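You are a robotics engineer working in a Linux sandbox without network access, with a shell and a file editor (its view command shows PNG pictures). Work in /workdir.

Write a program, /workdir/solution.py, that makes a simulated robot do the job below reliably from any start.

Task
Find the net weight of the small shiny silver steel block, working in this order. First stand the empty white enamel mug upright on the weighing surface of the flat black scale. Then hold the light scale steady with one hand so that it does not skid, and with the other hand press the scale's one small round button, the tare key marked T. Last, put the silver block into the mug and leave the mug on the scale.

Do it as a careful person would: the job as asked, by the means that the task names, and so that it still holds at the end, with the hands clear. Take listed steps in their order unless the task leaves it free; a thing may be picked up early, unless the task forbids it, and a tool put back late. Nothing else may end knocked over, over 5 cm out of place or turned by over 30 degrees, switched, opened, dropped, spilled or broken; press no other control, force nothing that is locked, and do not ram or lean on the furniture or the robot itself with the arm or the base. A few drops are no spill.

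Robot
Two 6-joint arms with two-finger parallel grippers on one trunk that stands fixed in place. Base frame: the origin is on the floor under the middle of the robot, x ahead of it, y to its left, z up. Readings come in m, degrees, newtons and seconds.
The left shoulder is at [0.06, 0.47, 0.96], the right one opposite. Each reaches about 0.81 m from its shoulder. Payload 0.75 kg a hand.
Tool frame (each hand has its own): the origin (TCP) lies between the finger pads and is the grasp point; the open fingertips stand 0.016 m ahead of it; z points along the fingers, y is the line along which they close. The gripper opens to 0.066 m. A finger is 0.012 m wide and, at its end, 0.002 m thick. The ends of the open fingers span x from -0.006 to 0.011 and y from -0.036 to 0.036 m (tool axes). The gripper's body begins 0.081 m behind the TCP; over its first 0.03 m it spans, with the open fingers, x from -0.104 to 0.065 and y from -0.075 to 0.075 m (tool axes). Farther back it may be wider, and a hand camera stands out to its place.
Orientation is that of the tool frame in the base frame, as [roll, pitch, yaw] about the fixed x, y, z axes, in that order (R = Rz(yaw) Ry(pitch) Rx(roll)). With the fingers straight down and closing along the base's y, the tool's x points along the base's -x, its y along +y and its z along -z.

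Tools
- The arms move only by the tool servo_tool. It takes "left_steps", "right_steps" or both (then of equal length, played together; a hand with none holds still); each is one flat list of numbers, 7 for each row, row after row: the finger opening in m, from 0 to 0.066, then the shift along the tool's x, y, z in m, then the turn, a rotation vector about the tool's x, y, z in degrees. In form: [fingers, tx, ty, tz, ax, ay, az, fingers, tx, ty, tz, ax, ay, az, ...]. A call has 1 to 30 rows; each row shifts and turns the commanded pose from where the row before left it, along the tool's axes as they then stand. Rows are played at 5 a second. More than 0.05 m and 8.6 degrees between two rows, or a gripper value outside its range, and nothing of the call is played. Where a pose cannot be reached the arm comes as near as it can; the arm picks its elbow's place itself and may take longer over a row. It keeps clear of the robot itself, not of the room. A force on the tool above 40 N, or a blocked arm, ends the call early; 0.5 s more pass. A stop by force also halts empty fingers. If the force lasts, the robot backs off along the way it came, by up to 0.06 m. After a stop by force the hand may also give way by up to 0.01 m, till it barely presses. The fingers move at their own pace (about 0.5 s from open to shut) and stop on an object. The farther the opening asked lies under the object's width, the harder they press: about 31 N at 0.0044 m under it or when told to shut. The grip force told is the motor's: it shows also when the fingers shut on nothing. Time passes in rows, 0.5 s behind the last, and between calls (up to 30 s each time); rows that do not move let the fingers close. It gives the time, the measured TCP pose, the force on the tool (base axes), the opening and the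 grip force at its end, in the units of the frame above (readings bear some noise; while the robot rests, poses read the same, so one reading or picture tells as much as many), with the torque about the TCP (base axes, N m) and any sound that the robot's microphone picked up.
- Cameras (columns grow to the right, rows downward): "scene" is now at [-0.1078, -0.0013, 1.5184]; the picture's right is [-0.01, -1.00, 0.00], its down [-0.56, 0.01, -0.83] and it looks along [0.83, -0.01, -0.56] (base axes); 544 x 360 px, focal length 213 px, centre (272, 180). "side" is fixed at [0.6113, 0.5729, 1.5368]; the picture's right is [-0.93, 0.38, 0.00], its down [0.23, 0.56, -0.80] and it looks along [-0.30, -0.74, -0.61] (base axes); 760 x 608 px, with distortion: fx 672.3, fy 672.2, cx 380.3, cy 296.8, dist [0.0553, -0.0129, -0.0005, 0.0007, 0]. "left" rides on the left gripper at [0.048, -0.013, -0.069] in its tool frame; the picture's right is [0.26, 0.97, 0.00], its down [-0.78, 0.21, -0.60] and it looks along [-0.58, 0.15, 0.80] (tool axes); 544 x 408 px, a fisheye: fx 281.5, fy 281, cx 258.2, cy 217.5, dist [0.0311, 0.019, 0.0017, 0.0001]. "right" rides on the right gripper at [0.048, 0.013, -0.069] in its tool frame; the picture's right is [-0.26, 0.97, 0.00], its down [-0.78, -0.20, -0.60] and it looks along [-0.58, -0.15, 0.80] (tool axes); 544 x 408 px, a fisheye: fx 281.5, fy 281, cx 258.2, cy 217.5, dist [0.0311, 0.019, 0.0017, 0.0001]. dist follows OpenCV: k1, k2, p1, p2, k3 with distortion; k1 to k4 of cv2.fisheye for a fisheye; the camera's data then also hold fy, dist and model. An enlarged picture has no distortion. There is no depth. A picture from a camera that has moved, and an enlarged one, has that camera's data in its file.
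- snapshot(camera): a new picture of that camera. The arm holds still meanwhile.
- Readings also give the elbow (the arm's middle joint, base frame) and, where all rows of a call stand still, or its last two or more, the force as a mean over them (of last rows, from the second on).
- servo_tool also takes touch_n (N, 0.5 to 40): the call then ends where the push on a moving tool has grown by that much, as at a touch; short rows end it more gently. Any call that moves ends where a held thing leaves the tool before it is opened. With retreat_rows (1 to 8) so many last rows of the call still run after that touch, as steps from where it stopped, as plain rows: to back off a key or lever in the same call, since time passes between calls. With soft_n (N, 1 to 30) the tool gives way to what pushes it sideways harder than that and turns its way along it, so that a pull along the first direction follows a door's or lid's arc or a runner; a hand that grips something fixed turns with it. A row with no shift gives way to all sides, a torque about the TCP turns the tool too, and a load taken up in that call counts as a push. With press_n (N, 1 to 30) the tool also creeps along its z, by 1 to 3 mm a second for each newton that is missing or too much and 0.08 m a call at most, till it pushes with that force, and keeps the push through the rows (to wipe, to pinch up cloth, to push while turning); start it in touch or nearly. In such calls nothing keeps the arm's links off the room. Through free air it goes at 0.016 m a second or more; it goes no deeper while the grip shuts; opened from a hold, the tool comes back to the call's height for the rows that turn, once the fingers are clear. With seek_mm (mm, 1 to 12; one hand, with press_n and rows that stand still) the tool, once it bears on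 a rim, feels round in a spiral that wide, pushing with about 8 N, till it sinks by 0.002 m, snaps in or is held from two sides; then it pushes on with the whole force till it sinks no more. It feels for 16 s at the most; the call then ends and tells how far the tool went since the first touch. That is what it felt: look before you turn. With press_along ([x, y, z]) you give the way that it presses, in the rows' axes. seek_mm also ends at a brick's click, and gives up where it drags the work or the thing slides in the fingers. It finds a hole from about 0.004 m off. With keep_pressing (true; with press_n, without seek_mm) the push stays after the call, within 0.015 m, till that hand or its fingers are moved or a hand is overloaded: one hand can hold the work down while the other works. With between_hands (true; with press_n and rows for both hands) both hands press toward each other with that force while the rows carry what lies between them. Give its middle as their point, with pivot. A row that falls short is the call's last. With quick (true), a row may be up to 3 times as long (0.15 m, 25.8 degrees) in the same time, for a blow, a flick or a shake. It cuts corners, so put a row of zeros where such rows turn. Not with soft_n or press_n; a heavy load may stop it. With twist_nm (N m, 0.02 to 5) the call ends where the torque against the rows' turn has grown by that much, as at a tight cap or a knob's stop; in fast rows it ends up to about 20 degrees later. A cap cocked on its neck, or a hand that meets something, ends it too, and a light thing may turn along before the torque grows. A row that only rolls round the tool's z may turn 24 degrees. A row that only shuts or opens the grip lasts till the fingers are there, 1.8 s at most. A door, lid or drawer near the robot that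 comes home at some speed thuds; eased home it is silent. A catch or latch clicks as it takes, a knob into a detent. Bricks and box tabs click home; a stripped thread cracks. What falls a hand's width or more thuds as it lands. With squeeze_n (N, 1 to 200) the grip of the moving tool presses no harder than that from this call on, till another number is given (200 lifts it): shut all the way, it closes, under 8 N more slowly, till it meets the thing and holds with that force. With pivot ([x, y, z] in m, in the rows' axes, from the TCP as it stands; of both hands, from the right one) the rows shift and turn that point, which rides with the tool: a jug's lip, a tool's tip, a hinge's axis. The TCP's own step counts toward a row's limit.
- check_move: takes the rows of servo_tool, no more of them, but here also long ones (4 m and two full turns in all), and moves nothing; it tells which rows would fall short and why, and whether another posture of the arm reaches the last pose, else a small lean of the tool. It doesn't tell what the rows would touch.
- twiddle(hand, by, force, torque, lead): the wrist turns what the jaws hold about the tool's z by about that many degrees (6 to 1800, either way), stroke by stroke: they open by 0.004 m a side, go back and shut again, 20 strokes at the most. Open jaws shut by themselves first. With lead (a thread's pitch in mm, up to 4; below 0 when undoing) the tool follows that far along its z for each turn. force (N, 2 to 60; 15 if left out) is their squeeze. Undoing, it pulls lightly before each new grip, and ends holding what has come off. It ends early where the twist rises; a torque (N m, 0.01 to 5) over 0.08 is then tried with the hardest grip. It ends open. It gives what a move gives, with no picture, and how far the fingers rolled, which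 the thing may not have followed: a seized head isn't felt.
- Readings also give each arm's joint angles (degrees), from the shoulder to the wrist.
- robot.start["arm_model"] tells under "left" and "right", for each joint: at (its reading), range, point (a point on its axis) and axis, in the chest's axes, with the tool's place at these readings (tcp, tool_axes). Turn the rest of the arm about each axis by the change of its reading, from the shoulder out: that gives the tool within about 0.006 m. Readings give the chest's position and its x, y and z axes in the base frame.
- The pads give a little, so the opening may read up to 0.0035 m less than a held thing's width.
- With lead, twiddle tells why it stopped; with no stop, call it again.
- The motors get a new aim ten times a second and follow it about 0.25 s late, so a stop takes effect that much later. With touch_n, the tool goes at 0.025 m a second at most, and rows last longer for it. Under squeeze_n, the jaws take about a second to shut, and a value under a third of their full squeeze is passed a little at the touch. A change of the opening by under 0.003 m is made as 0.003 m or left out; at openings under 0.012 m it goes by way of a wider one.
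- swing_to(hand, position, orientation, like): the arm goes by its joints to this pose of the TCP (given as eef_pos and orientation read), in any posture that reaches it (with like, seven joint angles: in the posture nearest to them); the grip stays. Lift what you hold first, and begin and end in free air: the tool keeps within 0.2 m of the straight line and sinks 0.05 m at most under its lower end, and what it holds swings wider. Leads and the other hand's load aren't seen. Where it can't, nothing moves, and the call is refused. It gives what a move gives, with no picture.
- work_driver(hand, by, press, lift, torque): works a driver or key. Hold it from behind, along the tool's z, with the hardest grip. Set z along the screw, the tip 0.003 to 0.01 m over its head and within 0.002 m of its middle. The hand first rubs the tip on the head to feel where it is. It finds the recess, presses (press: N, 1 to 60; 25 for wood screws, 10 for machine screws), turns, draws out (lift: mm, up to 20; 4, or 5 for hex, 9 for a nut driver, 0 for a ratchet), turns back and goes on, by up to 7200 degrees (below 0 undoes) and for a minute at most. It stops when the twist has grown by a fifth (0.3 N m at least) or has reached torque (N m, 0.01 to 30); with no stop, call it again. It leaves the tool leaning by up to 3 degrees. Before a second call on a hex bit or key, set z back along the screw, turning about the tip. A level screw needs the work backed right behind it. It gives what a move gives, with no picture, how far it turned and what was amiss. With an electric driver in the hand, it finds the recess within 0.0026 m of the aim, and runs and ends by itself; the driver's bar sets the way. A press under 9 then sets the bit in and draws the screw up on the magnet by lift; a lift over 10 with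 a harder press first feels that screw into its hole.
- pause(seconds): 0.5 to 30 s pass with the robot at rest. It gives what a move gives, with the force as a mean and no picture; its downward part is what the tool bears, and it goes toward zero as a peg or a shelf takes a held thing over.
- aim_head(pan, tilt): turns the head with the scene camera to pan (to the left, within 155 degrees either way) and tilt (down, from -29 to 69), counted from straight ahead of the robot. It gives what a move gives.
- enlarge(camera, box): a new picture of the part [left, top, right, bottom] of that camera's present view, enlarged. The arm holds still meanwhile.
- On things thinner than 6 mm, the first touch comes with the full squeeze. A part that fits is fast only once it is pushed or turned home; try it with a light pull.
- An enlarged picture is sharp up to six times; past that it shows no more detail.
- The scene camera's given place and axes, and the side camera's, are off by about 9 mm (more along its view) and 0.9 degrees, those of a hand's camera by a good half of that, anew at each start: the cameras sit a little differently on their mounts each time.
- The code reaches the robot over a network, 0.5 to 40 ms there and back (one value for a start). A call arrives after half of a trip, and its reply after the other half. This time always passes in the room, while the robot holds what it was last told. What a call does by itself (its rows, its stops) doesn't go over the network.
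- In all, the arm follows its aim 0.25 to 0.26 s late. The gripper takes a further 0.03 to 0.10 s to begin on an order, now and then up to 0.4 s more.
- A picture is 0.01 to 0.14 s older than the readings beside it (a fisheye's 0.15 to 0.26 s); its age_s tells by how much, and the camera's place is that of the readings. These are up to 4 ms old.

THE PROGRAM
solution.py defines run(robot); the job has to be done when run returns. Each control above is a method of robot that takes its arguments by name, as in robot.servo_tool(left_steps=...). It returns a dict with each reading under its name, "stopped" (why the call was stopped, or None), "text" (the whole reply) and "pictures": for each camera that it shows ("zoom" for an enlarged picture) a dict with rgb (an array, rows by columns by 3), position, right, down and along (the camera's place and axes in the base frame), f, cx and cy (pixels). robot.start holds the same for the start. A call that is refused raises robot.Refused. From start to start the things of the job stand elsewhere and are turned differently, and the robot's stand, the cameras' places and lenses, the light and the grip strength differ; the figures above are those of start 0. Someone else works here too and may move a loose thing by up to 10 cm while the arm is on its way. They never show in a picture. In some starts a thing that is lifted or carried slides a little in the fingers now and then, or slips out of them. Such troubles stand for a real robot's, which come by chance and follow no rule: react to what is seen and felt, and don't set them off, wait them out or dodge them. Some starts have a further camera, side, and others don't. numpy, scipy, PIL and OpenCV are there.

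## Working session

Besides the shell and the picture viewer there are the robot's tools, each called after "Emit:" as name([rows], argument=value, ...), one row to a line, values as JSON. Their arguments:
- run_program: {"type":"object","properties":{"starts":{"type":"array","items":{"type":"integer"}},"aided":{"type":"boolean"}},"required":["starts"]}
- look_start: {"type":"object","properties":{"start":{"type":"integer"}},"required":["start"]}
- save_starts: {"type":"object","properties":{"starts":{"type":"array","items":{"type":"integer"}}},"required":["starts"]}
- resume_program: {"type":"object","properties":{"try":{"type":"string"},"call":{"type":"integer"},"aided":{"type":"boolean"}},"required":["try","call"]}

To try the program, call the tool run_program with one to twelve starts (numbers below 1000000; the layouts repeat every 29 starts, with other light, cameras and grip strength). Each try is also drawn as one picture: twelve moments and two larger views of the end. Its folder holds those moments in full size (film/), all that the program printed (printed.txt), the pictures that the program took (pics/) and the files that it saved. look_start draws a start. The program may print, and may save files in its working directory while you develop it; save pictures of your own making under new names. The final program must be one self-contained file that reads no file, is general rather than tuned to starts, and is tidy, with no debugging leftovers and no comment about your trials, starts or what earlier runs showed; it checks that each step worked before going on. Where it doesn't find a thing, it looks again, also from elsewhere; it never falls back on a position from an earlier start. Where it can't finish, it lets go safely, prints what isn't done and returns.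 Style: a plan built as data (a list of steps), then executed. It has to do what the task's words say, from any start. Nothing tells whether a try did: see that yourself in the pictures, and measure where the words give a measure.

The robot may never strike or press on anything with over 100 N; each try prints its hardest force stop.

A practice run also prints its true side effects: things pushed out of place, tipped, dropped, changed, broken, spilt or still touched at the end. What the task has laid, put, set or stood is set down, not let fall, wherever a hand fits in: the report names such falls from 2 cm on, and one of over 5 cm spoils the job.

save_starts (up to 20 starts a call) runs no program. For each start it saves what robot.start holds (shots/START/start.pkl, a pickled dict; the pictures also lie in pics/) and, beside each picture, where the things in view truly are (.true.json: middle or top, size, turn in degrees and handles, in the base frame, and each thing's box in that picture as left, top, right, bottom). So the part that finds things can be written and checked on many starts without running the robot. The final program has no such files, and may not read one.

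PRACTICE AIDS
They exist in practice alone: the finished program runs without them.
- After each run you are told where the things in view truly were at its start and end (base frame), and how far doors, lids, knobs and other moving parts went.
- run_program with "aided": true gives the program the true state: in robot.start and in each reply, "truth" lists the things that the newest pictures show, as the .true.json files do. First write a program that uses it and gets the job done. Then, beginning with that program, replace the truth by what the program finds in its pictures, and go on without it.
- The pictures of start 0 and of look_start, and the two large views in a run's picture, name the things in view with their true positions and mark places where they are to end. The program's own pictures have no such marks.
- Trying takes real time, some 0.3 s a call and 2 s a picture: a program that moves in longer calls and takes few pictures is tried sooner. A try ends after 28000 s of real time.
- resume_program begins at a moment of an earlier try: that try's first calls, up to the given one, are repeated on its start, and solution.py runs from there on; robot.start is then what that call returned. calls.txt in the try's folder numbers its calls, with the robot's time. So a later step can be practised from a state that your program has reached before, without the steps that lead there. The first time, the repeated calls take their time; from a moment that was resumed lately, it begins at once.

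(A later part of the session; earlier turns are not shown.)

```bash
cd /workdir && wc -l src/*.py && cat src/p4_job.py
```

```text
  419 src/p1_vision.py
  305 src/p2_arm.py
  342 src/p3_bench.py
  489 src/p4_job.py
 1555 total


# --------------------------------------------------------------------------------------------- job

HEAD_AIMS = ((5, 46), (-20, 50), (30, 50))
SCALE_HOVER = 0.12
LIGHT_SQUEEZE = 2
FAIR_SIGHT = 35  # so many points of the mug's rim rule out a chance match

Load = namedtuple("Load", "name arm move origin")


class Job:
    """The steps of the job, and the looking and handling that they are made of."""

    def __init__(self, robot):
        self.robot, self.bench = robot, Bench()
        self.arms = [Arm(robot, side) for side in SHOULDERS]
        self.head_aim = self.overview = self.load = self.awkward = self.net_weight = None
        self.head_error, self.surveyed, self.poor_looks = Pose(), {}, []
        self.scale_checked = self.tared = self.block_lifted = self.block_released = False

    # Looking with the head.

    def turn_head(self, aim):
        if aim != self.head_aim:
            self.robot.aim_head(pan=aim[0], tilt=aim[1])
            self.head_aim, self.overview = aim, self.robot.snapshot(camera="scene")["pictures"]["scene"]

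    def head_view(self, points):
        """An enlarged picture from the head that takes in the points."""
        pixels = View(self.overview, self.head_error * camera_of(self.overview)).project(points)
        full = np.array(self.overview["rgb"].shape[1::-1])
        half = full / 2 * np.clip((np.ptp(pixels, axis=0) / full).max(), 1 / 6, 1)
        middle = np.clip((pixels.min(axis=0) + pixels.max(axis=0)) / 2, half, full - half)
        picture = self.robot.enlarge(camera="scene", box=[*map(float, [*middle - half, *middle + half])])["pictures"]["zoom"]
        return View(picture, self.head_error * camera_of(picture))

    def survey(self):
        """Finds the scale, the mug, the clutter and the block afresh, with the arms out of the way."""
        self.stand_back()
        self.head_error, self.surveyed = Pose(), {}
        for aim in HEAD_AIMS:
            self.turn_head(aim)
            view = self.head_view(WORK_MIDDLE + box_points([-0.2, -0.36, 0], [0.27, 0.36, 0]))
            if self.find_scale(view, WORK_MIDDLE, WORK_SPAN):
                self.head_error = view.camera * camera_of(view.lens).inverse()
                self.surveyed["scale"] = self.bench.poses["scale"].p
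                break
        else:
            self.search("scale", self.find_scale)
        if not self.find_mug(view, WORK_MIDDLE, WORK_SPAN):
            self.search("mug", self.find_mug)
        elif self.surveyed:
            self.surveyed["mug"] = self.bench.poses["mug"].p
        self.bench.map_clutter(self.bench.masked(view, "scale", "mug"))
        self.find_block_on_bench(view, WORK_MIDDLE, WORK_SPAN)

    def find_scale(self, view, middle, span):
        """Also sets the view's camera right by the scale lying level."""
        found = locate(view, SCALE, middle + UP * SCALE_SIZE[2], span, rise=0.015, lean=0.01)
        if found:
            seen = self.bench.right_way_round(view, found.pose)
            self.bench.poses["scale"] = level([*seen.p[:2], BENCH_Z + SCALE_SIZE[2]], seen.yaw)
            view.camera = self.bench.poses["scale"] * seen.inverse() * view.camera
        return bool(found)

    def find_mug(self, view, middle, span):
        """Seeks the mug on the scale, and then on the bench."""
        bench = self.bench
        for ground, allowed in ((bench.z + SCALE_SIZE[2], bench.on_scale), (bench.z, None)):
            found = locate(view, MUG, np.array([*middle[:2], ground + MUG_HEIGHT]), span, allowed=allowed)
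            if found and found.count >= FAIR_SIGHT:
                bench.poses["mug"] = with_handle(view, found.pose.p, bench.poses.get("mug"))
                return True
        return False

    def find_block(self, view, middle, span):
        return self.find_block_on_bench(view, middle, span) or self.find_block_on_scale(view)

    def find_block_on_bench(self, view, middle, span):
        bench = self.bench

        def allowed(places):
            grey = np.abs(view.at("warm", places)) < 0.16
            return grey & ~bench.on_scale(places) & (bench.clutter_gap(places) > 0.015)

        rest = bench.masked(view, "mug", "scale")
        return self.match_block(rest, BLOCKS_ON_BENCH, [*middle[:2], bench.z], span, allowed)

    def find_block_on_scale(self, view):
        scale, rest = self.bench.poses["scale"], self.bench.masked(view, "mug")
        rest.hide(scale(SCALE.edges[1].points))
        return self.match_block(rest, BLOCKS_ON_SCALE, scale.p, (0.13, 0.13), self.bench.on_scale)

    def match_block(self, view, kinds, ground, span, allowed):
        """Seeks the block flat or on a side, but not at spots where a hand has looked thrice in vain."""
        self.bench.poses.pop("block", None)
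        for kind in kinds:
            found = locate(view, kind, ground + UP * kind.size[2], span, allowed=allowed)
            if found and found.share > 0.8 and len(self.poor_places(found.pose.p)) < 3:
                self.bench.poses["block"], self.bench.kinds["block"] = level(found.pose.p, found.pose.yaw), kind
                return True
        return False

    def check_stayed(self, name):
        """Looks past the arms and the load whether someone has moved a thing since the survey."""
        if name in self.surveyed:
            view = self.head_view(self.surveyed[name] + 0.2 * CORNERS)
            outlines = [points for arm in self.arms if not arm.parked for points in arm.shape(arm.pose, arm.width)]
            for points in outlines + self.load_outlines():
                view.hide(points + self.surveyed["scale"] - self.bench.poses["scale"].p)
            self.check_place(view, name, self.surveyed[name])

    def check_place(self, view, name, known):
        found = locate(view, self.bench.kinds[name], known, (0.11, 0.11))
        if found and found.count >= FAIR_SIGHT and apart(found.pose.p, known) > 0.022:
            raise Setback(f"the {name} has been moved")

    def weigh(self):
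        """The grams that the display shows to the head or else to a hand; None if neither can read it."""
        bench, display = self.bench, self.bench.poses["scale"](SCALE_DISPLAY)
        arm = self.nearest_arm(display)
        view = self.head_view(display + box_points(-0.04, [0.04] * 3))
        for looks_left in (3, 2, 1, 0):
            grams = read_display(bench.masked(view, "mug"), bench.poses["scale"]) if view else None
            if grams is not None or not looks_left:
                return grams
            self.look_from_above(arm, display, 0.17)
            self.poor_looks.append((display, arm.camera.p))
            view = self.measure(arm, "scale")

    # Looking with a hand.

    def poor_places(self, target):
        """The places from which a camera has looked at this spot in vain."""
        return [place for spot, place in self.poor_looks if apart(spot, target) < 0.025]

    def look_from_above(self, arm, target, distance):
        pose = plan_view(self.bench, arm, target, distance, self.poor_places(target))
        if pose is None:
            raise Setback(f"the {arm.side} hand can't get a view of its work")
        arm.travel(pose, WIDE)

    def search(self, name, find):
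        """Looks for a thing from above, spot by spot."""
        for x, y in ((0.42, 0.1), (0.6, 0.15), (0.45, 0.3), (0.42, -0.12), (0.58, -0.12)):
            arm, spot = self.arms[int(y < 0)], np.array([x, y, BENCH_Z])
            self.stand_back(but=arm)
            self.look_from_above(arm, spot, 0.25)
            if find(arm.view(), spot, (0.16, 0.16)):
                return
        raise Setback(f"the {name} was not found")

    def measure(self, arm, name):
        """Measures the scale, if it shows, and the named thing with the hand's camera; returns the view or None."""
        view, other = arm.view(), self.other(arm)
        outlines = [] if other.parked else map(other.pose, (*finger_points(other.width), HAND_BODIES[other.side]))
        for points in (*outlines, *self.load_outlines()):
            view.hide(points)
        scale_seen = self.measure_scale(arm, view, name == "scale")
        if scale_seen if name == "scale" else self.measure_thing(view, name, scale_seen):
            return view
        self.poor_looks.append((self.bench.poses[name].p, arm.camera.p))
        return None

    def measure_thing(self, view, name, scale_seen):
        bench = self.bench
        known, kind, rise = bench.poses[name], bench.kinds[name], 0.004
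        if scale_seen:
            known = level([*known.p[:2], bench.ground(known.p) + kind.size[2]], known.yaw)
            rise = 0.001 + 0.01 * apart(known.p, bench.poses["scale"].p)
        found = relocate(view, kind, known, rise, 0.003)
        if found:
            bench.poses[name] = level(found.pose.p, (known if name == "mug" else found.pose).yaw)
        return bool(found)

    def measure_scale(self, arm, view, needed):
        """The scale lies level, so a good sight of it also tells how the hand truly leans."""
        bench, known = self.bench, self.bench.poses["scale"]
        clear = bench.masked(view, "mug")
        bench.hide_overhang(clear)
        found = relocate(clear, SCALE, known, 0.004, arm.lean_doubt())
        if found and found.count > 0.55 * len(SCALE.edges[0].points):
            found = fit(clear, SCALE.edges, bench.right_way_round(clear, found.pose), [0.02] * 3 + [0.1] * 3, (5, 3, 3))
            arm.learn_lean(found, found.pose.yaw + np.sin(2 * (known.yaw - found.pose.yaw)) / 2)
            found = found._replace(pose=arm.camera * view.camera.inverse() * found.pose)
            view.camera = clear.camera = arm.camera
        elif not (found and needed):
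            return False
        scale = fit(clear, SCALE.edges, level(found.pose.p, found.pose.yaw), [0.01, 0.01, 0.004, 0.001, 0.001, 0.02], (8, 5, 3)).pose
        bench.shift(scale.p - known.p)
        bench.poses["scale"] = level(scale.p, scale.yaw)
        return True

    def inspect(self, arm, name):
        self.look_from_above(arm, self.bench.poses[name].p, 0.22 if name == "scale" else 0.17)
        view = self.measure(arm, name)
        if not view:
            raise Setback(f"the {name} is not where it was")
        if name == "mug":
            self.bench.poses["mug"] = with_handle(view, self.bench.poses["mug"].p, self.bench.poses["mug"])
        return view

    def close_in(self, arm, name, relative, hover=HOVER):
        """Hovers near a pose that is given in a thing's frame, and returns that pose as measured from there."""
        arm.travel(backed_off(self.bench.poses[name] * relative, hover), None if self.load else WIDE)
        return self.measure_goal(arm, name, relative)

    def close_in_on_scale(self, arm, relative):
        """Looks first from above the mug's height, then from as low as the camera's sight is not grazing."""
        goal = self.close_in(arm, "scale", relative, SCALE_HOVER)
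        hover = HOVER + max(0.115 - backed_off(relative, HOVER)(arm.mount.pose.p)[2], 0)
        if hover < SCALE_HOVER - 0.025:
            arm.nudge(backed_off(goal, hover), pace=0.02)
            goal = self.measure_goal(arm, "scale", relative)
        return goal

    def measure_goal(self, arm, name, relative):
        """If the thing was missed from here before and yet found in the same spot, the earlier measure stands."""
        known = self.bench.poses[name]
        blind = any(apart(place, arm.camera.p) < 0.025 for place in self.poor_places(known.p))
        view = self.measure(arm, name)
        if not (view or blind):
            raise Setback(f"the {name} is not where it was")
        goal, mug = self.bench.poses[name] * relative, self.bench.poses["mug"].p
        if apart(goal.p, known(relative.p)) > 0.025:
            raise Setback(f"the {name} has been moved")
        if name == "scale" and view and angle_between(unit(view.camera.p - mug), UP) < 70 * DEG:
            self.check_place(view, "mug", mug)
        if name != "mug":
            self.check_stayed("mug")
        return goal

    # Handling.

    def pick(self, name, move):
        arm = move.arm
        goal = self.close_in(arm, name, move.grip)
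        arm.grip(move.opening)
        if arm.approach(goal) > 0.005:
            raise Setback(f"the fingers met something on their way to the {name}")
        arm.grip(0)
        self.load = Load(name, arm, move, goal)
        self.check_load()

    def check_load(self):
        name, arm, move, _ = self.load
        if not -0.0045 < arm.width - move.width < 0.008:
            raise Setback(f"the {name} is not well in the fingers")

    def load_outlines(self):
        if not self.load:
            return []
        name, arm, move, _ = self.load
        size = self.bench.kinds[name].size
        return [(arm.pose * move.grip.inverse())(box_points(-size / [2, 2, 1] - 0.004, size * [0.5, 0.5, 0] + 0.004))]

    def low_way(self, start, goal):
        """Stations that take the load from start to above the goal, a little higher than the scale."""
        name, arm, move, _ = self.load
        height = self.bench.z + 0.045 + self.bench.kinds[name].size[2] + move.grip.p[2]
        start, end = (pose.shifted(UP * (height - pose.p[2])) for pose in (start, goal))
        return [start, *arm.between(start, end, 0.02)[::-4][::-1]]

    def deliver(self):
        """Takes the load to its goal and stands it there."""
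        name, arm, move, origin = self.load
        goal = self.bench.poses["scale"] * move.goal
        for station in self.low_way(origin, goal):
            arm.nudge(station, pace=0.02)
            self.check_load()
        self.check_stayed("scale")
        self.set_down(goal)
        self.bench.poses[name] = goal * move.grip.inverse()

    def put_back(self):
        """Stands the load where it came from; the mug, which may hang askew, is kept low on the way."""
        name, arm, _, origin = self.load
        if apart(arm.pose.p, origin.p) > 0.015:
            if name == "mug":
                for station in self.low_way(arm.pose, origin):
                    arm.nudge(station, pace=0.02)
            else:
                arm.travel(backed_off(origin, 0.02), pace=0.02)
        self.set_down(origin)

    def set_down(self, goal):
        arm = self.load.arm
        arm.approach(goal.shifted(-0.002 * UP))
        self.load = None
        arm.let_go()

    def choose_arm(self, name, plan, destination, bearable):
        """The arm that is to move a thing. If that is hard for both, one first brings it within the other's reach."""
        move = min((plan(self.bench, arm) for arm in self.arms), key=lambda m: m.cost)
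        taker = self.nearest_arm(destination)
        giver = self.other(taker)
        cost = np.inf if name == self.awkward else move.cost
        if cost < bearable or plan_hand_over(self.bench, giver, name, taker).cost + bearable / 3 >= cost:
            return move.arm if move.cost < np.inf else taker
        self.stand_back(but=giver)
        self.inspect(giver, "scale")
        self.inspect(giver, name)
        self.pick(name, feasible(plan_hand_over(self.bench, giver, name, taker), f"the {name} is out of reach"))
        self.deliver()
        return taker

    def fetch(self, name, plan, destination, bearable):
        """Picks a thing up by the grip that the plan for its way needs."""
        arm = self.choose_arm(name, plan, destination, bearable)
        self.stand_back(but=arm)
        self.inspect(arm, "scale")
        self.inspect(arm, name)
        move = plan(self.bench, arm)
        self.awkward = name if move.cost == np.inf else None
        self.pick(name, feasible(move, f"the {name} can't be brought to its place"))

    def other(self, arm):
        return self.arms[arm is self.arms[0]]

    def nearest_arm(self, place):
        return min(self.arms, key=lambda arm: apart(arm.shoulder, place))

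    def stand_back(self, but=None):
        """Lets go of everything, with what is still held put back where it came from, and parks the arms."""
        if self.load and self.load.arm.width > 0.0005:
            self.put_back()
        self.load = None
        for arm in self.arms:
            if arm is not but:
                if arm.squeeze != FULL_SQUEEZE or arm.width > arm.opening + 0.002:
                    arm.let_go()
                arm.park()

    # The steps.

    def scale_in_reach(self):
        return self.scale_checked or max(way_into_reach(self.bench, arm)[0] for arm in self.arms) < -0.012

    def bring_scale(self):
        """Pushes the scale a little way over if it is too far for one of the hands."""
        bench = self.bench
        arm = self.nearest_arm(bench.poses["scale"].p)
        self.inspect(arm, "scale")
        if way_into_reach(bench, self.other(arm))[0] > 0:
            push = plan_push(bench, arm, self.other(arm))
            if push.cost < np.inf:
                start = self.close_in_on_scale(arm, push.start)
                arm.grip(0)
                arm.approach(start)
                self.scale_checked = True
                for part in (0.3, 0.55, 0.8, 1, 0.6):
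                    arm.nudge(start.shifted(part * bench.poses["scale"].R @ push.way), pace=0.005)
        self.scale_checked = True

    def mug_stands(self):
        off = self.bench.poses["scale"].inverse()(self.bench.poses["mug"].p) - SCALE_PAN
        return np.abs(off[:2]).max() < 0.028

    def stand_mug(self):
        self.fetch("mug", plan_mug_to_pan, self.bench.poses["scale"](SCALE_PAN), bearable=4)
        self.tared = self.tared and self.block_released
        self.deliver()

    def is_tared(self):
        return self.tared

    def tare(self):
        """Each hand errs in its own way, so each goes by the place where it has itself seen the scale."""
        bench, places = self.bench, {}
        near = self.nearest_arm(bench.poses["scale"].p)
        for arm in (self.other(near), near):
            self.stand_back(but=arm)
            self.inspect(arm, "scale")
            places[arm] = bench.poses["scale"].p
        plan = min((plan_tare(bench, arm, self.other(arm)) for arm in self.arms), key=lambda p: p.cost)
        self.scale_checked = plan.cost < np.inf
        holder, presser = feasible(plan, "the two hands can't both reach the scale").holder, plan.presser
        self.stand_back(but=holder)
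        bench.shift(places[holder] - bench.poses["scale"].p)
        self.begin_hold(plan)
        bench.shift(places[presser] - bench.poses["scale"].p)
        key = self.close_in_on_scale(presser, plan.press)
        presser.grip(0)
        if presser.approach(key.shifted(0.01 * UP), stages=(0.018, 0.005, 0)) > 0.005:
            raise Setback("the hand met something on its way to the key")
        if plan.pinched:
            holder.grip(0, LIGHT_SQUEEZE)
        self.check_hold(plan)
        clicked = presser.press(key, 0.02, until_click=True)
        presser.nudge(key.shifted(0.015 * UP))
        self.check_hold(plan)
        if plan.pinched:
            holder.grip(WIDE)
        presser.park()
        self.survey()
        grams = self.weigh()
        self.tared = clicked if grams is None else abs(grams) <= 1
        if not self.tared:
            raise Setback(f"the display shows {grams} g" if clicked else "the key did not click")

    def begin_hold(self, plan):
        """Presses the fingertips on the scale's margin, or sets the open fingers astride its corner."""
        holder = plan.holder
        hold = self.close_in_on_scale(holder, plan.hold)
        if plan.pinched:
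            if holder.approach(hold) > 0.005:
                raise Setback("the fingers met something on their way to the scale's corner")
            holder.settle()
        else:
            holder.grip(0)
            if holder.approach(hold.shifted(0.005 * UP), stages=(0.02, 0.006, 0)) > 0.005:
                raise Setback("the fingers met something on their way to the scale")
            holder.press(hold, 0.009)

    def check_hold(self, plan):
        holder = plan.holder
        holder.take(self.robot.pause(seconds=0.5))
        if not (0.02 < holder.width < WIDE - 0.003 if plan.pinched else holder.bearing_on > 0.004):
            raise Setback("the fingers don't hold the scale")

    def block_is_in(self):
        """The block is in the mug if it was let go there, or is seen nowhere on the scale, and weighs on it."""
        bench = self.bench
        if not self.block_lifted:
            return False
        self.net_weight = self.weigh()
        if self.net_weight is None:
            return self.block_released
        if self.net_weight > 50 and not self.block_released:
            return not self.find_block_on_scale(self.inspect(self.nearest_arm(bench.poses["mug"].p), "mug"))
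        return self.net_weight > 50

    def put_block(self):
        bench, self.block_released = self.bench, False
        if "block" not in bench.poses or self.poor_places(bench.poses["block"].p):
            self.search("block", self.find_block)
        self.fetch("block", plan_block_to_mug, bench.poses["mug"].p, bearable=12)
        _, arm, move, _ = self.load
        self.block_lifted = True
        goal = self.close_in(arm, "mug", move.goal, hover=MUG_HOVER)
        self.check_load()
        if arm.approach(goal, stages=(0.055, 0.03, 0.01, 0)) > 0.015:
            raise Setback("the block did not go into the mug")
        self.check_load()
        self.load = None
        arm.grip(arm.width + RELEASE_PLAY)
        self.block_released = True
        arm.go(backed_off(arm.aim, 0.03), pace=0.01)


def feasible(plan, trouble):
    if plan.cost == np.inf:
        raise Setback(trouble)
    return plan


Step = namedtuple("Step", "words do done tries")

PLAN = [
    Step("have the scale within reach of both hands", Job.bring_scale, Job.scale_in_reach, 3),
    Step("stand the mug on the scale", Job.stand_mug, Job.mug_stands, 9),
    Step("hold the scale and press its tare key", Job.tare, Job.is_tared, 6),
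    Step("put the block into the mug", Job.put_block, Job.block_is_in, 9),
]


def run(robot):
    """Looks at the bench, takes the first step of the plan that is not done, and looks again."""
    job, tried, left = Job(robot), Counter(), PLAN
    for _ in range(sum(step.tries for step in PLAN)):
        try:
            job.survey()
            left = list(dropwhile(lambda step: step.done(job), PLAN))
            if not left or tried[left[0]] == left[0].tries:
                break
            tried[left[0]] += 1
            left[0].do(job)
        except (Setback, robot.Refused) as trouble:
            print(f"Trying to {left[0].words}: {trouble}")
    try:
        job.stand_back()
    except (Setback, robot.Refused) as trouble:
        print(f"Standing back: {trouble}")
    if left:
        print("Not done:", "; ".join(step.words for step in left))
    else:
        print("Done; the display", "could not be read." if job.net_weight is None else f"shows a net weight of {job.net_weight} g.")
```

```bash
cd /workdir && cat src/p2_arm.py src/p3_bench.py | head -c 29000
```

```text
# -------------------------------------------------------------------------------------------- arms

SHOULDERS = {"left": np.array([0.06, 0.47, 0.96]), "right": np.array([0.06, -0.47, 0.96])}
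UPPER_ARM, FOREARM, HAND = 0.3059, 0.30, 0.20
EASY_REACH, FULL_REACH = 0.572, 0.600  # from the shoulder to the wrist
WIDE, FULL_SQUEEZE = 0.066, 200
TIP = np.array([0.0035, 0.0, 0.016])
TRAVEL_Z = 1.06
RIGHT_HAND = np.vstack([
    box_points((-0.019, -0.075, -0.102), (0.019, 0.075, -0.075), (2, 9, 2)),     # the fingers' rail
    box_points((0.044, 0.005, -0.094), (0.064, 0.025, -0.075)),                  # the camera
    box_points((-0.112, -0.025, -0.14), (-0.035, 0.025, -0.092), (4, 3, 2)),     # the bracket opposite it
    box_points((-0.035, -0.035, -0.23), (0.035, 0.035, -0.11), (3, 3, 4))])      # the wrist
HAND_BODIES = {"left": RIGHT_HAND * [1, -1, 1], "right": RIGHT_HAND}

# Angles run from the base's swing over shoulder, elbow, forearm twist and wrist bend to the tool's roll.
Posture = namedtuple("Posture", "angles wrist elbow axes stretch")


def ramp(value, easy, limit):
    """A cost that is nil up to easy, one at the limit and endless past it."""
    part = (value - easy) / (limit - easy)
    return np.where(part > 1, np.inf, np.maximum(part, 0) ** 2)


def attitude(heading, pitch=0.0, bank=0.0):
    """Tool axes with the fingers down and the camera behind them, then leaned ahead and aside."""
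    angles = np.stack(np.broadcast_arrays(heading, -pitch, bank), axis=-1)
    return Rotation.from_euler("ZYX", angles).as_matrix() * [-1, 1, -1]


def finger_points(opening, count=10):
    """Points on the edges of the two fingers, in the tool frame."""
    d = 0.07 * np.linspace(0, 1, count) ** 1.3
    front, back, thickness = 0.0085 + 0.198 * d, -0.0014 - 0.379 * d, 0.0014 + np.minimum(0.445 * d, 0.03)
    edges = [(front, 0), (back, 0.108 * d), (front, thickness), (back, thickness)]
    return np.array([np.vstack([np.column_stack(np.broadcast_arrays(x, s * (opening / 2 + y), TIP[2] - d))
                                for x, y in edges]) for s in (1, -1)])


def backed_off(pose, distance):
    """The pose that far back on the way in, which runs between the vertical and the fingers."""
    return pose.shifted(distance * unit(UP - pose.R[..., 2]))


class Arm:
    """One arm. Its readings come from the motors, so poses are corrected by the joint offsets learnt from pictures."""

    def __init__(self, robot, side):
        self.robot, self.side, self.shoulder = robot, side, SHOULDERS[side]
        self.clicks = 0
        self.take(robot.start)
        self.aim, self.opening, self.squeeze = self.reading, self.width, FULL_SQUEEZE
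        self.offsets, self.doubt = np.zeros(5), np.diag(np.array([0.7, 2.5, 2, 2, 3]) * DEG) ** 2
        picture = robot.start["pictures"][side]
        self.mount = Fit(self.reading.inverse() * camera_of(picture), 0, 0, None)
        self.calibrate(picture)
        self.home = Pose(self.shoulder + [0.19, 0, 0.2], attitude(0.0))

    def take(self, reply):
        angles = Rotation.from_euler("xyz", reply[self.side + "_orientation"], degrees=True)
        self.reading, self.width = Pose(reply[self.side + "_eef_pos"], angles.as_matrix()), reply[self.side + "_width"]
        self.clicks += "click" in reply["text"].partition("heard")[2]

    # The model; it takes one pose or a stack of them.

    def posture(self, pose):
        wrist = pose.p - HAND * pose.R[..., 2]
        span = wrist - self.shoulder
        stretch = np.linalg.norm(span, axis=-1)
        fold = np.arccos(np.clip((stretch ** 2 - UPPER_ARM ** 2 - FOREARM ** 2) / (2 * UPPER_ARM * FOREARM), -1, 1))
        lean = angle_between(unit(span), UP) - np.arctan2(FOREARM * np.sin(fold), UPPER_ARM + FOREARM * np.cos(fold))
        forearm = Rotation.from_euler("ZY", np.stack([bearing(span), lean + fold], axis=-1)).as_matrix()
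        hand = np.swapaxes(forearm, -1, -2) @ pose.R
        angles = [bearing(span), lean, fold, bearing(hand[..., 2]), angle_between(hand[..., 2], UP),
                  np.arctan2(hand[..., 2, 1], -hand[..., 2, 0])]
        hinge = unit(np.cross(forearm[..., 2], pose.R[..., 2]))
        axes = np.stack(np.broadcast_arrays(UP, forearm[..., 1], forearm[..., 2], hinge, pose.R[..., 2]), axis=-1)
        return Posture(np.stack(angles, axis=-1), wrist, wrist - FOREARM * forearm[..., 2], axes, stretch)

    def pose_at(self, angles):
        swing, lean, fold, *hand = angles
        upper, forearm = (Rotation.from_euler("ZY", [swing, pitch]).as_matrix() for pitch in (lean, lean + fold))
        R = forearm @ Rotation.from_euler("ZYZ", hand).as_matrix()
        return Pose(self.shoulder + UPPER_ARM * upper[:, 2] + FOREARM * forearm[:, 2] + HAND * R[:, 2], R)

    @property
    def pose(self):
        return Pose(self.reading.p, turn(self.posture(self.reading).axes @ self.offsets) @ self.reading.R)

    @property
    def camera(self):
        return self.pose * self.mount.pose

    def command_for(self, pose):
        return Pose(pose.p, turn(-self.posture(pose).axes @ self.offsets) @ pose.R)

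    def neutral(self, place):
        return attitude(bearing(place - self.shoulder))

    def deflection(self, pose):
        """The turn from the attitude in which the wrist is not twisted; paths are straight in it."""
        return turn_of(np.swapaxes(self.neutral(pose.p), -1, -2) @ pose.R)

    def within_reach(self, pose, reach=FULL_REACH):
        span = pose.p - HAND * pose.R[..., 2] - self.shoulder
        flat = span * [1, 1, 0]
        excess = np.linalg.norm(flat, axis=-1) - np.sqrt(np.maximum(reach ** 2 - span[..., 2] ** 2, 0.01))
        return pose.shifted(-unit(flat) * np.maximum(excess, 0)[..., None])

    def outstretched(self, pose):
        return self.posture(pose).stretch > EASY_REACH - 0.027

    def strain(self, pose):
        """How near the pose is to the ends of the joints' ranges."""
        command = self.command_for(pose)
        joints = self.posture(command)
        twist, bend, roll = np.abs(np.moveaxis(joints.angles[..., 3:], -1, 0)) / DEG
        roll = np.maximum(roll, np.linalg.norm(self.deflection(command), axis=-1) / DEG)
        return (2 * ramp(joints.stretch, 0.53, FULL_REACH) + 6 * ramp(joints.stretch, EASY_REACH, FULL_REACH - 0.002)
                + ramp(joints.stretch, 0.32, 0.2) + ramp(bend, 105, 122) + ramp(bend, 30, 10) + ramp(twist, 40, 100) + ramp(roll, 90, 165))

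    def effort(self, pose, hover):
        """The strain in the pose and on the way in to it."""
        return 0.7 * self.strain(pose) + 0.5 * self.strain(backed_off(pose, hover))

    def shape(self, pose, opening):
        """Points on the fingers, and on the rest of the hand and the forearm."""
        joints = self.posture(pose)
        line = np.moveaxis(np.linspace(joints.wrist, joints.elbow, 7), 0, -2)
        forearm = [line + 0.035 * side[..., None, :] for side in (UP, -UP, joints.axes[..., 1], -joints.axes[..., 1])]
        return pose(finger_points(opening).reshape(-1, 3)), np.concatenate([pose(HAND_BODIES[self.side]), *forearm], axis=-2)

    # Looking.

    def calibrate(self, picture):
        if self.width > WIDE - 0.002 and self.mount.share < 0.9:
            self.mount = max(self.mount, fit_mount(picture, self.mount.pose, self.width), key=lambda f: f.count)

    def view(self):
        self.take(self.robot.pause(seconds=0.5))
        picture = self.robot.snapshot(camera=self.side)["pictures"][self.side]
        self.calibrate(picture)
        view = View(picture, self.camera)
        for finger in finger_points(self.width):
            view.hide(self.pose(finger))
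        return view

    def lean_doubt(self):
        axes = self.posture(self.reading).axes
        return np.sqrt(np.diag(axes @ self.doubt @ axes.T)[:2].max()) + 0.3 * DEG

    def learn_lean(self, seen, yaw):
        """Updates the joint offsets from the fit of a level thing of known yaw; slanted sights count less."""
        axes = self.posture(self.reading).axes
        slant = np.sin(angle_between(unit(self.camera.p - seen.pose.p), UP))
        noise = 2 * seen.covariance[3:, 3:] + np.diag(np.array([0.3, 0.3, 1.5]) * DEG + 1.5 * DEG * slant ** 2) ** 2
        gain = self.doubt @ axes.T @ np.linalg.inv(axes @ self.doubt @ axes.T + noise)
        self.offsets += gain @ turn_of(turn(UP * yaw) @ seen.pose.R.T)
        self.doubt -= gain @ axes @ self.doubt

    # Moving.

    def between(self, start, goal, pace):
        """Commands from start to goal, at most pace and 7 degrees apart."""
        def at(parts):
            places = start.p + parts[:, None] * (goal.p - start.p)
            turns = self.deflection(start) + parts[:, None] * (self.deflection(goal) - self.deflection(start))
            reach = np.interp(parts, [0, 1], [self.posture(end).stretch for end in (start, goal)])
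            return self.within_reach(Pose(places, self.neutral(places) @ turn(turns)), np.maximum(reach, EASY_REACH))

        parts = np.linspace(0, 1, 101)
        fine = at(parts)
        moves = np.linalg.norm(np.diff(fine.p, axis=0), axis=1) / pace
        turns = np.linalg.norm(turn_of(fine.R[1:] @ np.swapaxes(fine.R[:-1], 1, 2)), axis=1) / (7 * DEG)
        effort = np.cumsum([0, *np.maximum(moves, turns) + 1e-9])
        return list(at(np.interp(np.linspace(0, effort[-1], int(effort[-1]) + 2)[1:], effort, parts)))

    def joint_by_joint(self, goal):
        """Commands to the goal in which the shoulder and the elbow first both lift and then both lower."""
        start = self.posture(self.aim)
        now, end = start.angles[1:3], self.posture(goal).angles[1:3]
        top, slack = np.minimum(now, end), np.array([2, 0.7]) * DEG
        stations, commands = [now, now - slack, top - slack, top, end], []
        for first, last in zip(stations, stations[1:]):
            for joints in [*np.linspace(first, last, int(np.abs(last - first).max() / DEG) + 2)[1:], last, last]:
                wrist = self.posture(self.pose_at([start.angles[0], *joints, *start.angles[3:]])).wrist
                commands.append(self.aim.shifted(wrist - start.wrist))
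        return commands + self.between(commands[-1], goal, 0.02)

    def play(self, commands, **options):
        """Plays the commands.

        Where the shoulder and the elbow of an outstretched arm turn against each other, their friction can read as
        an overload; the arm then goes on joint by joint.
        """
        stops = 0
        while commands:
            rows = []
            for command in commands[:30]:
                step, self.aim = self.aim.inverse() * command, command
                rows += [np.clip(self.opening, 0, WIDE), *step.p, *turn_of(step.R) / DEG]
            reply = self.robot.servo_tool(**{self.side + "_steps": [float(v) for v in rows]}, **options)
            self.take(reply)
            if not reply["stopped"]:
                commands = commands[30:]
                continue
            self.aim, stops = self.reading, stops + 1
            if stops > 2 or "force" not in reply["stopped"] or not self.outstretched(self.reading):
                raise Setback(f"the {self.side} arm was stopped: {reply['stopped']}")
            nearest = np.argmin([np.linalg.norm(command.p - self.aim.p) for command in commands[:30]])
            goal, *rest = list(dropwhile(self.outstretched, commands[nearest + 1:])) or commands[-1:]
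            commands = self.joint_by_joint(goal) + rest

    def go(self, *stations, pace=0.04):
        """Moves the command through the stations, with a short halt at each so as not to cut corners."""
        commands = []
        for station in stations:
            commands += commands[-1:] * 2 + self.between((commands or [self.aim])[-1], station, pace)
        self.play(commands)

    def raised(self, pose):
        lowest = min(points[:, 2].min() for points in self.shape(pose, WIDE))
        return self.within_reach(pose.shifted(UP * max(TRAVEL_Z - lowest, 0)), EASY_REACH)

    def travel(self, goal, opening=None, pace=0.04):
        """Goes up, across above everything and down to the goal."""
        self.opening = self.opening if opening is None else opening
        self.go(self.raised(self.aim), self.raised(self.command_for(goal)), pace=pace)
        self.nudge(goal, pace)

    def nudge(self, goal, pace=0.012):
        """Moves to a near goal, allowing for how each soft joint trails its command in the way that it has to turn."""
        wanted, now, aimed = (self.posture(pose).angles for pose in (self.within_reach(self.command_for(goal)), self.reading, self.aim))
        lag, lever = aimed - now, apart(self.reading.p, self.shoulder)
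        forward = np.maximum(lag, np.array([0.1, -0.5, 0, 0.1, 0.1, 0.1]) * DEG)
        backward = np.minimum(lag, np.array([-0.1, -3.3 * lever, -0.7, -0.1, -0.2, -0.1]) * DEG)
        lag = np.select([wanted - now > 0.1 * DEG, wanted - now < -0.1 * DEG], [forward, backward], lag)
        taut = self.between(self.aim, self.pose_at(now + lag), 0.04)
        self.play(taut + self.between(taut[-1], self.pose_at(wanted + lag), pace))

    def settle(self):
        """Centres the command in the play of the joints' friction, so that the arm does not creep."""
        lag = np.array([0, -0.2 - 2 * apart(self.reading.p, self.shoulder), -0.4, 0, 0, 0]) * DEG
        self.go(self.pose_at(self.posture(self.reading).angles + lag))

    @property
    def bearing_on(self):
        """How far the hand is above its command; it hangs below it unless something bears it."""
        return self.reading.p[2] - self.aim.p[2]

    def height_over(self, goal):
        return (self.pose(TIP) - goal(TIP))[2]

    def approach(self, goal, stages=(0.025, 0.01, 0.003, 0)):
        """Creeps down to the goal until it is there or touches something; returns the height that it lacks."""
        climb = (backed_off(goal, 1).p - goal.p)[2]
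        for stage in stages:
            for _ in range(2 if stage else 5):
                way = self.height_over(goal) / climb
                station = backed_off(goal, np.clip(way, -0.003, stage or max(way - 0.004, 0)))
                if np.linalg.norm(station(TIP) - self.pose(TIP)) < 0.0015 + 0.25 * stage or self.bearing_on > 0.003:
                    break
                self.nudge(station)
        return self.height_over(goal)

    def press(self, goal, depth, until_click=False):
        """Goes down on the goal in small steps until the command lies that deep under the hand; tells of a click."""
        clicks = self.clicks
        for _ in range(16):
            if self.bearing_on > depth or (until_click and self.clicks > clicks):
                return self.clicks > clicks
            if self.height_over(goal) < -0.011:
                break
            aside = (goal(TIP) - self.pose(TIP)) * [1, 1, 0] * (self.bearing_on < 0)
            self.nudge(self.pose.shifted(unit(aside) * max(np.linalg.norm(aside) - 0.002, 0) - 0.003 * UP), pace=0.002)
        raise Setback(f"the {self.side} hand found nothing to press on")

    def grip(self, opening, squeeze=FULL_SQUEEZE):
        options = {} if squeeze == self.squeeze else {"squeeze_n": squeeze}
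        self.opening, self.squeeze = opening, squeeze
        self.play([self.aim] * (3 if squeeze == FULL_SQUEEZE else 7), **options)

    def let_go(self):
        self.grip(min(self.width + 0.024, WIDE))

    @property
    def parked(self):
        return self.aim is self.home

    def park(self):
        """Withdraws to beside the shoulder, where the head's view of the bench is free."""
        if self.parked:
            return
        if self.aim.p[2] < TRAVEL_Z + 0.05:
            self.nudge(backed_off(self.pose, 0.05))
            self.go(self.raised(self.aim))
            self.opening = WIDE
            self.go(self.home)
        angles = Rotation.from_matrix(self.home.R).as_euler("xyz", degrees=True)
        self.take(self.robot.swing_to(hand=self.side, position=self.home.p.tolist(), orientation=angles.tolist(),
                                      like=[0, 0, 0, 70, 0, 110, 0]))
        self.aim = self.home


# ------------------------------------------------------------------------------------------- bench

HOVER, MUG_HOVER = 0.045, 0.08
GRID_STEP = 0.01
GRID = lattice(np.arange(0.2, 0.85, GRID_STEP), np.arange(-0.55, 0.6, GRID_STEP), BENCH_Z + np.arange(0, 0.3, GRID_STEP))

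Choice = namedtuple("Choice", "cost index")


def least(costs, count):
    """The indices of the least finite costs, that many at most."""
    return np.argsort(costs)[:min(count, np.isfinite(costs).sum())]


class Bench:
    """What is known of the things on the bench, as the hand that last looked at the scale sees it."""

    def __init__(self):
        self.poses, self.kinds = {}, {"scale": SCALE, "mug": MUG}
        self.end_evidence = 0.0
        self.grid_corner = GRID[0, 0, 0]
        self.to_clutter = self.to_bare_edge = np.ones(GRID.shape[:3])

    @property
    def z(self):
        return self.poses["scale"].p[2] - SCALE_SIZE[2] if "scale" in self.poses else BENCH_Z

    def shift(self, by):
        self.poses = {name: pose.shifted(by) for name, pose in self.poses.items()}
        self.grid_corner = self.grid_corner + by

    def without(self, name):
        rest = copy(self)
        rest.poses = {other: pose for other, pose in self.poses.items() if other != name}
        return rest

    def on_scale(self, places):
        return (np.abs(self.poses["scale"].inverse()(places)[..., :2]) < SCALE_SIZE[:2] / 2).all(axis=-1)

    def ground(self, place):
        """The height of what a thing at this place stands on."""
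        return self.z + SCALE_SIZE[2] * self.on_scale(place)

    def masked(self, view, *names):
        """A copy of the view that leaves out these things."""
        view = view.copy()
        for name in self.poses.keys() & names:
            outline, height = self.kinds[name].edges[0], self.kinds[name].size[2]
            top = self.poses[name](outline.points + 0.004 * outline.outward)
            view.hide(np.vstack([top + 0.003 * UP, top - height * UP]))
            if name == "mug":
                view.hide(self.poses[name](box_points((0.04, -0.013, -0.07), (0.08, 0.013, -0.005))))
        return view

    def hide_overhang(self, view):
        """Leaves out the parts of the scale's outline that have no bare top beside them."""
        outline = SCALE.edges[0]
        beside = self.poses["scale"](outline.points + 0.008 * outline.outward)
        for point in beside[self.lookup(self.to_bare_edge, beside) == 0]:
            view.hide(point + 0.015 * CORNERS)

    def right_way_round(self, view, scale):
        """The scale's pose with the display at the end that this and all earlier pictures speak for."""
        ends = [scale, scale * level((0, 0, 0), np.pi)]
        if "scale" in self.poses and np.cos(scale.yaw - self.poses["scale"].yaw) < 0:
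            ends.reverse()
        total = self.end_evidence + display_evidence(view, ends[0]) - display_evidence(view, ends[1])
        self.end_evidence = abs(total)
        return ends[int(total < 0)]

    def map_clutter(self, view):
        """Takes as clutter whatever could stand, from the bench up, behind the bulky things in the view."""
        mark_bench(view)
        cells = GRID.reshape(len(GRID), -1, 3)
        bulky, bare = (view.at(name, cells).reshape(GRID.shape[:3]) > 0.5 for name in ("bulky", "bare"))
        standing = np.cumprod(bulky, axis=2).astype(bool)
        standing[-1, -1] = True
        self.grid_corner = GRID[0, 0, 0]
        self.to_clutter = GRID_STEP * distance_transform_edt(~standing)
        self.to_bare_edge = GRID_STEP * distance_transform_edt(bare[:, :, :1])

    def lookup(self, table, points):
        return map_coordinates(table, np.moveaxis((points - self.grid_corner) / GRID_STEP, -1, 0), order=1, mode="nearest")

    def clutter_gap(self, points):
        return self.lookup(self.to_clutter, points)

    def distances(self, points):
        """How far the points are from each of the things."""
        found = {"bench": points[..., 2] - self.z}
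        for name, pose in self.poses.items():
            local, size = pose.inverse()(points), self.kinds[name].size
            if name == "mug":
                found["mug"] = np.hypot(np.maximum(apart(local, 0) - MUG_OUTER, 0), np.maximum(local[..., 2], 0))
                found["handle"] = box_distance(local, (0.059, 0, -0.038), np.array([0.017, 0.009, 0.03]))
            else:
                found[name] = box_distance(local, -UP * size[2] / 2, size / 2)
        return found

    def blindness(self, cameras, target):
        """The cost of the mug standing between each camera and the target."""
        if target is None or "mug" not in self.poses or apart(self.poses["mug"].p, target) < MUG_OUTER:
            return 0
        return 5 * np.maximum(1 - self.distances(np.linspace(target, cameras, 12))["mug"].min(axis=0) / 0.03, 0)

    def crowding(self, arm, poses, opening, touched=(), other=None):
        """The cost of how near the arm comes to things, in the poses and on its way down to them."""
        stages = [arm.shape(stage, opening) for stage in (poses, backed_off(poses, HOVER), arm.within_reach(poses.shifted(0.09 * UP), EASY_REACH))]
        cost = np.zeros(len(poses.p))
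        for points, comfort, exempt in zip((np.hstack(part) for part in zip(*stages)), (0.012, 0.025), (("bench", *touched), ())):
            for name, distance in self.distances(points).items():
                if name not in exempt:
                    room = comfort / 2 if name == "bench" else comfort
                    cost += 5 * ramp(distance.min(axis=1), room, room / 7)
            overlap = np.maximum(1 - self.clutter_gap(points) / (comfort + 0.015), 0) ** 2
            cost += 6 * overlap.max(axis=1) + 30 * overlap.mean(axis=1)
            if other is not None:
                cost += 4 * ramp(cKDTree(other).query(points, distance_upper_bound=0.08)[0].min(axis=1).clip(0, 1), 0.07, 0.025)
        return cost

    def cheapest(self, arm, poses, cost, opening, hover=HOVER, watch=None, **surroundings):
        """The pose with the least sum of the given cost, the arm's strain, its camera's blindness and its crowding."""
        cost = cost + arm.effort(poses, hover) + self.blindness(backed_off(poses, hover)(arm.mount.pose.p), watch)
        order = least(cost, len(cost))
        best = Choice(np.inf, 0)
        for first in range(0, len(order), 150):
            chunk = order[first:first + 150]
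            if cost[chunk[0]] >= best.cost:
                break
            total = cost[chunk] + self.crowding(arm, poses[chunk], opening, **surroundings)
            best = min(best, Choice(total.min(), chunk[total.argmin()]))
        return best


# ---------------------------------------------------------------------------------------- planning

HEADINGS = np.arange(0, 360, 10) * DEG
RELEASE_PLAY = 0.006
SLIM = 0.03  # stands for the opening of fingers that come down shut
LEANING_REACH = 0.75  # from the shoulder to the fingertips, as seen from above
MARGIN_SPOTS = box_points(SCALE_MARGIN - [0.012, 0.011, 0], SCALE_MARGIN + [0.012, 0.011, 0], (3, 3, 1))

# Grips are tool poses in the frame of the thing that they hold. A move's goal is a tool pose in the frame of
# the scale, or of the mug where the block goes into it. Holds, presses and pushes are in the scale's frame too.
Grips = namedtuple("Grips", "poses widths opening cost")
Move = namedtuple("Move", "cost arm grip width opening goal")
Tare = namedtuple("Tare", "cost holder hold pinched presser press")
Push = namedtuple("Push", "cost start way")


def plan_view(bench, arm, target, distance, shunned):
    """A pose from which the hand's camera sees the target steeply, and not as from the shunned places; or None."""
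    heading, pitch, slant, farther = combinations(HEADINGS[::2], np.arange(-20, 61, 10) * DEG,
                                                  np.array([15, 22, 29]) * DEG, [1, 1.25, 1.6, 2.1])
    sight = np.column_stack([-np.sin(slant), 0 * slant, np.cos(slant)])
    poses = anchored(attitude(heading, pitch), arm.mount.pose.p + sight * distance * farther[:, None], target)
    sides = unit(poses(arm.mount.pose.p) - target)
    cost = 8 * ramp(angle_between(sides, UP), 0, 75 * DEG) + 1.5 * (farther - 1)
    cost += ramp(poses.p[:, 2], target[2] + 0.08, target[2] + 0.04)
    for place in shunned:
        cost += 12 * np.maximum(1 - angle_between(sides, unit(place - target)) / (40 * DEG), 0)
    choice = bench.cheapest(arm, poses, cost, WIDE, hover=0, watch=target)
    return poses[choice.index] if choice.cost < np.inf else None


def rim_grips():
    """Pinches of the mug's wall, with the part of the fingers below the rim centred on the tangent."""
    heading, pitch, side = combinations(HEADINGS, np.array([-24, -12, 0, 12, 22, 30, 37]) * DEG, [1, -1])
    R = attitude(heading, pitch)
    tips = 0.04 * side[:, None] * R[..., 1] + (0.0215 * np.tan(pitch) - 0.002)[:, None] * ray(heading) - 0.022 * UP
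    return Grips(anchored(R, TIP, tips), np.full(len(R), 0.006), 0.044, (pitch / (30 * DEG)) ** 2)


def block_grips(size):
    """Grips across the block; slanted ones let it hang lower than the fingers later on."""
    quarter, pitch = combinations(np.arange(4), np.array([-40, -25, 0, 25, 38, 50]) * DEG)
    heading, slant = quarter * np.pi / 2, np.sin(pitch)
    tips = -0.004 * slant[:, None] * ray(heading) + (0.005 * np.abs(slant) - 0.012)[:, None] * UP
    widths = size[1 - quarter % 2]
    return Grips(anchored(attitude(heading, pitch), TIP, tips), widths, min(size[1] + 0.028, WIDE), 60 * (widths - size[1]))


def usable_grips(bench, arm, name):
    """The grips by which the arm can take a thing, with all that they cost."""
    grips = rim_grips() if name == "mug" else block_grips(bench.kinds[name].size)
    poses = bench.poses[name] * grips.poses
    cost = grips.cost + arm.effort(poses, HOVER)
    usable = np.isfinite(cost)
    if usable.any():
        touched = [name, "scale"] if bench.on_scale(bench.poses[name].p) else [name]
        cost[usable] += bench.crowding(arm, poses[usable], grips.opening, touched)
    usable = np.isfinite(cost)
    return Grips(grips.poses[usable], grips.widths[usable], grips.opening, cost[usable])


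def plan_move(bench, arm, name, spots, spot_cost):
    """The best way for the arm to take a thing and stand it on one of the spots, turned any way."""
    grips = usable_grips(bench, arm, name)
    slants = grips.poses.R[:, 2, 0].round(2)
    shortlist = [i for slant in np.unique(slants) for i in least(np.where(slants == slant, grips.cost, np.inf), 6)]
    grip, spot, yaw = combinations(shortlist, least(spot_cost, 30), HEADINGS)
    if not len(grip):
        return Move(np.inf, arm, *[None] * 4)
    R = turn(UP * yaw[:, None])
    tops = spots[spot] + UP * bench.kinds[name].size[2]
    goals = Pose(tops + (R @ grips.poses.p[grip][..., None])[..., 0], R @ grips.poses.R[grip])
    cost, rest = grips.cost[grip] + spot_cost[spot], bench.without(name)
    if name == "mug":
        handles = tops + 0.075 * ray(yaw) - 0.05 * UP
        cost += 2 * ramp(apart(handles, bench.poses["scale"](SCALE_KEY)), 0.12, 0)
        cost += 3 * ramp(np.minimum(rest.clutter_gap(handles), 0.03), 0.03, -0.001)
    cost, i = rest.cheapest(arm, goals, cost, grips.opening)
    return Move(cost, arm, grips.poses[grip[i]], grips.widths[grip[i]], grips.opening, bench.poses["scale"].inverse() * goals[i])


def plan_mug_to_pan(bench, arm):
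    """The mug goes near the middle of the pan, drawn away from the key if a hand has to reach past it."""
    scale, away = bench.poses["scale"], unit((SCALE_PAN - SCALE_KEY) * [1, 1, 0])
    radius, angle = combinations([0, 0.01, 0.018], bearing(away) + np.arange(0, 360, 45) * DEG)
    offsets = np.unique(radius[:, None] * ray(angle), axis=0)
    ideal = 0.018 * away * (apart(scale(SCALE_KEY), arm.shoulder) > apart(scale(SCALE_PAN), arm.shoulder) + 0.03)
    return plan_move(bench, arm, "mug", scale(SCALE_PAN + offsets), 1.5 * (apart(offsets, ideal) / 0.019) ** 2)


def plan_hand_over(bench, arm, name, taker):
    """A move of the thing to a free spot where the other arm reaches it well; the mug may wait on the scale."""
    spots = GRID[::2, ::2, 0].reshape(-1, 3) - GRID[0, 0, 0] + bench.grid_corner
    radius = bench.kinds[name].size[0] / 2
    cost = 3 * ramp(bench.lookup(bench.to_bare_edge, spots) - radius, 0.04, 0.0)
    for other, distance in bench.without(name).distances(spots + 0.01 * UP).items():
        if other != "bench":
            cost += 3 * ramp(distance - radius, 0.04, 0.012)
    if name == "mug":
        local = box_points([-0.036, -0.055, 0], [0.036, 0.061, 0], (5, 7, 1))
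        spots = np.vstack([spots, bench.poses["scale"](local)])
        cost = np.append(cost, 1 + ramp(apart(local, SCALE_KEY) - radius, 0.05, 0.025))
    cost += sum(3 * ramp(apart(spots, each.shoulder), 0.5, 0.7) for each in (arm, taker))
    return plan_move(bench, arm, name, spots, cost)


def lowest_f
```

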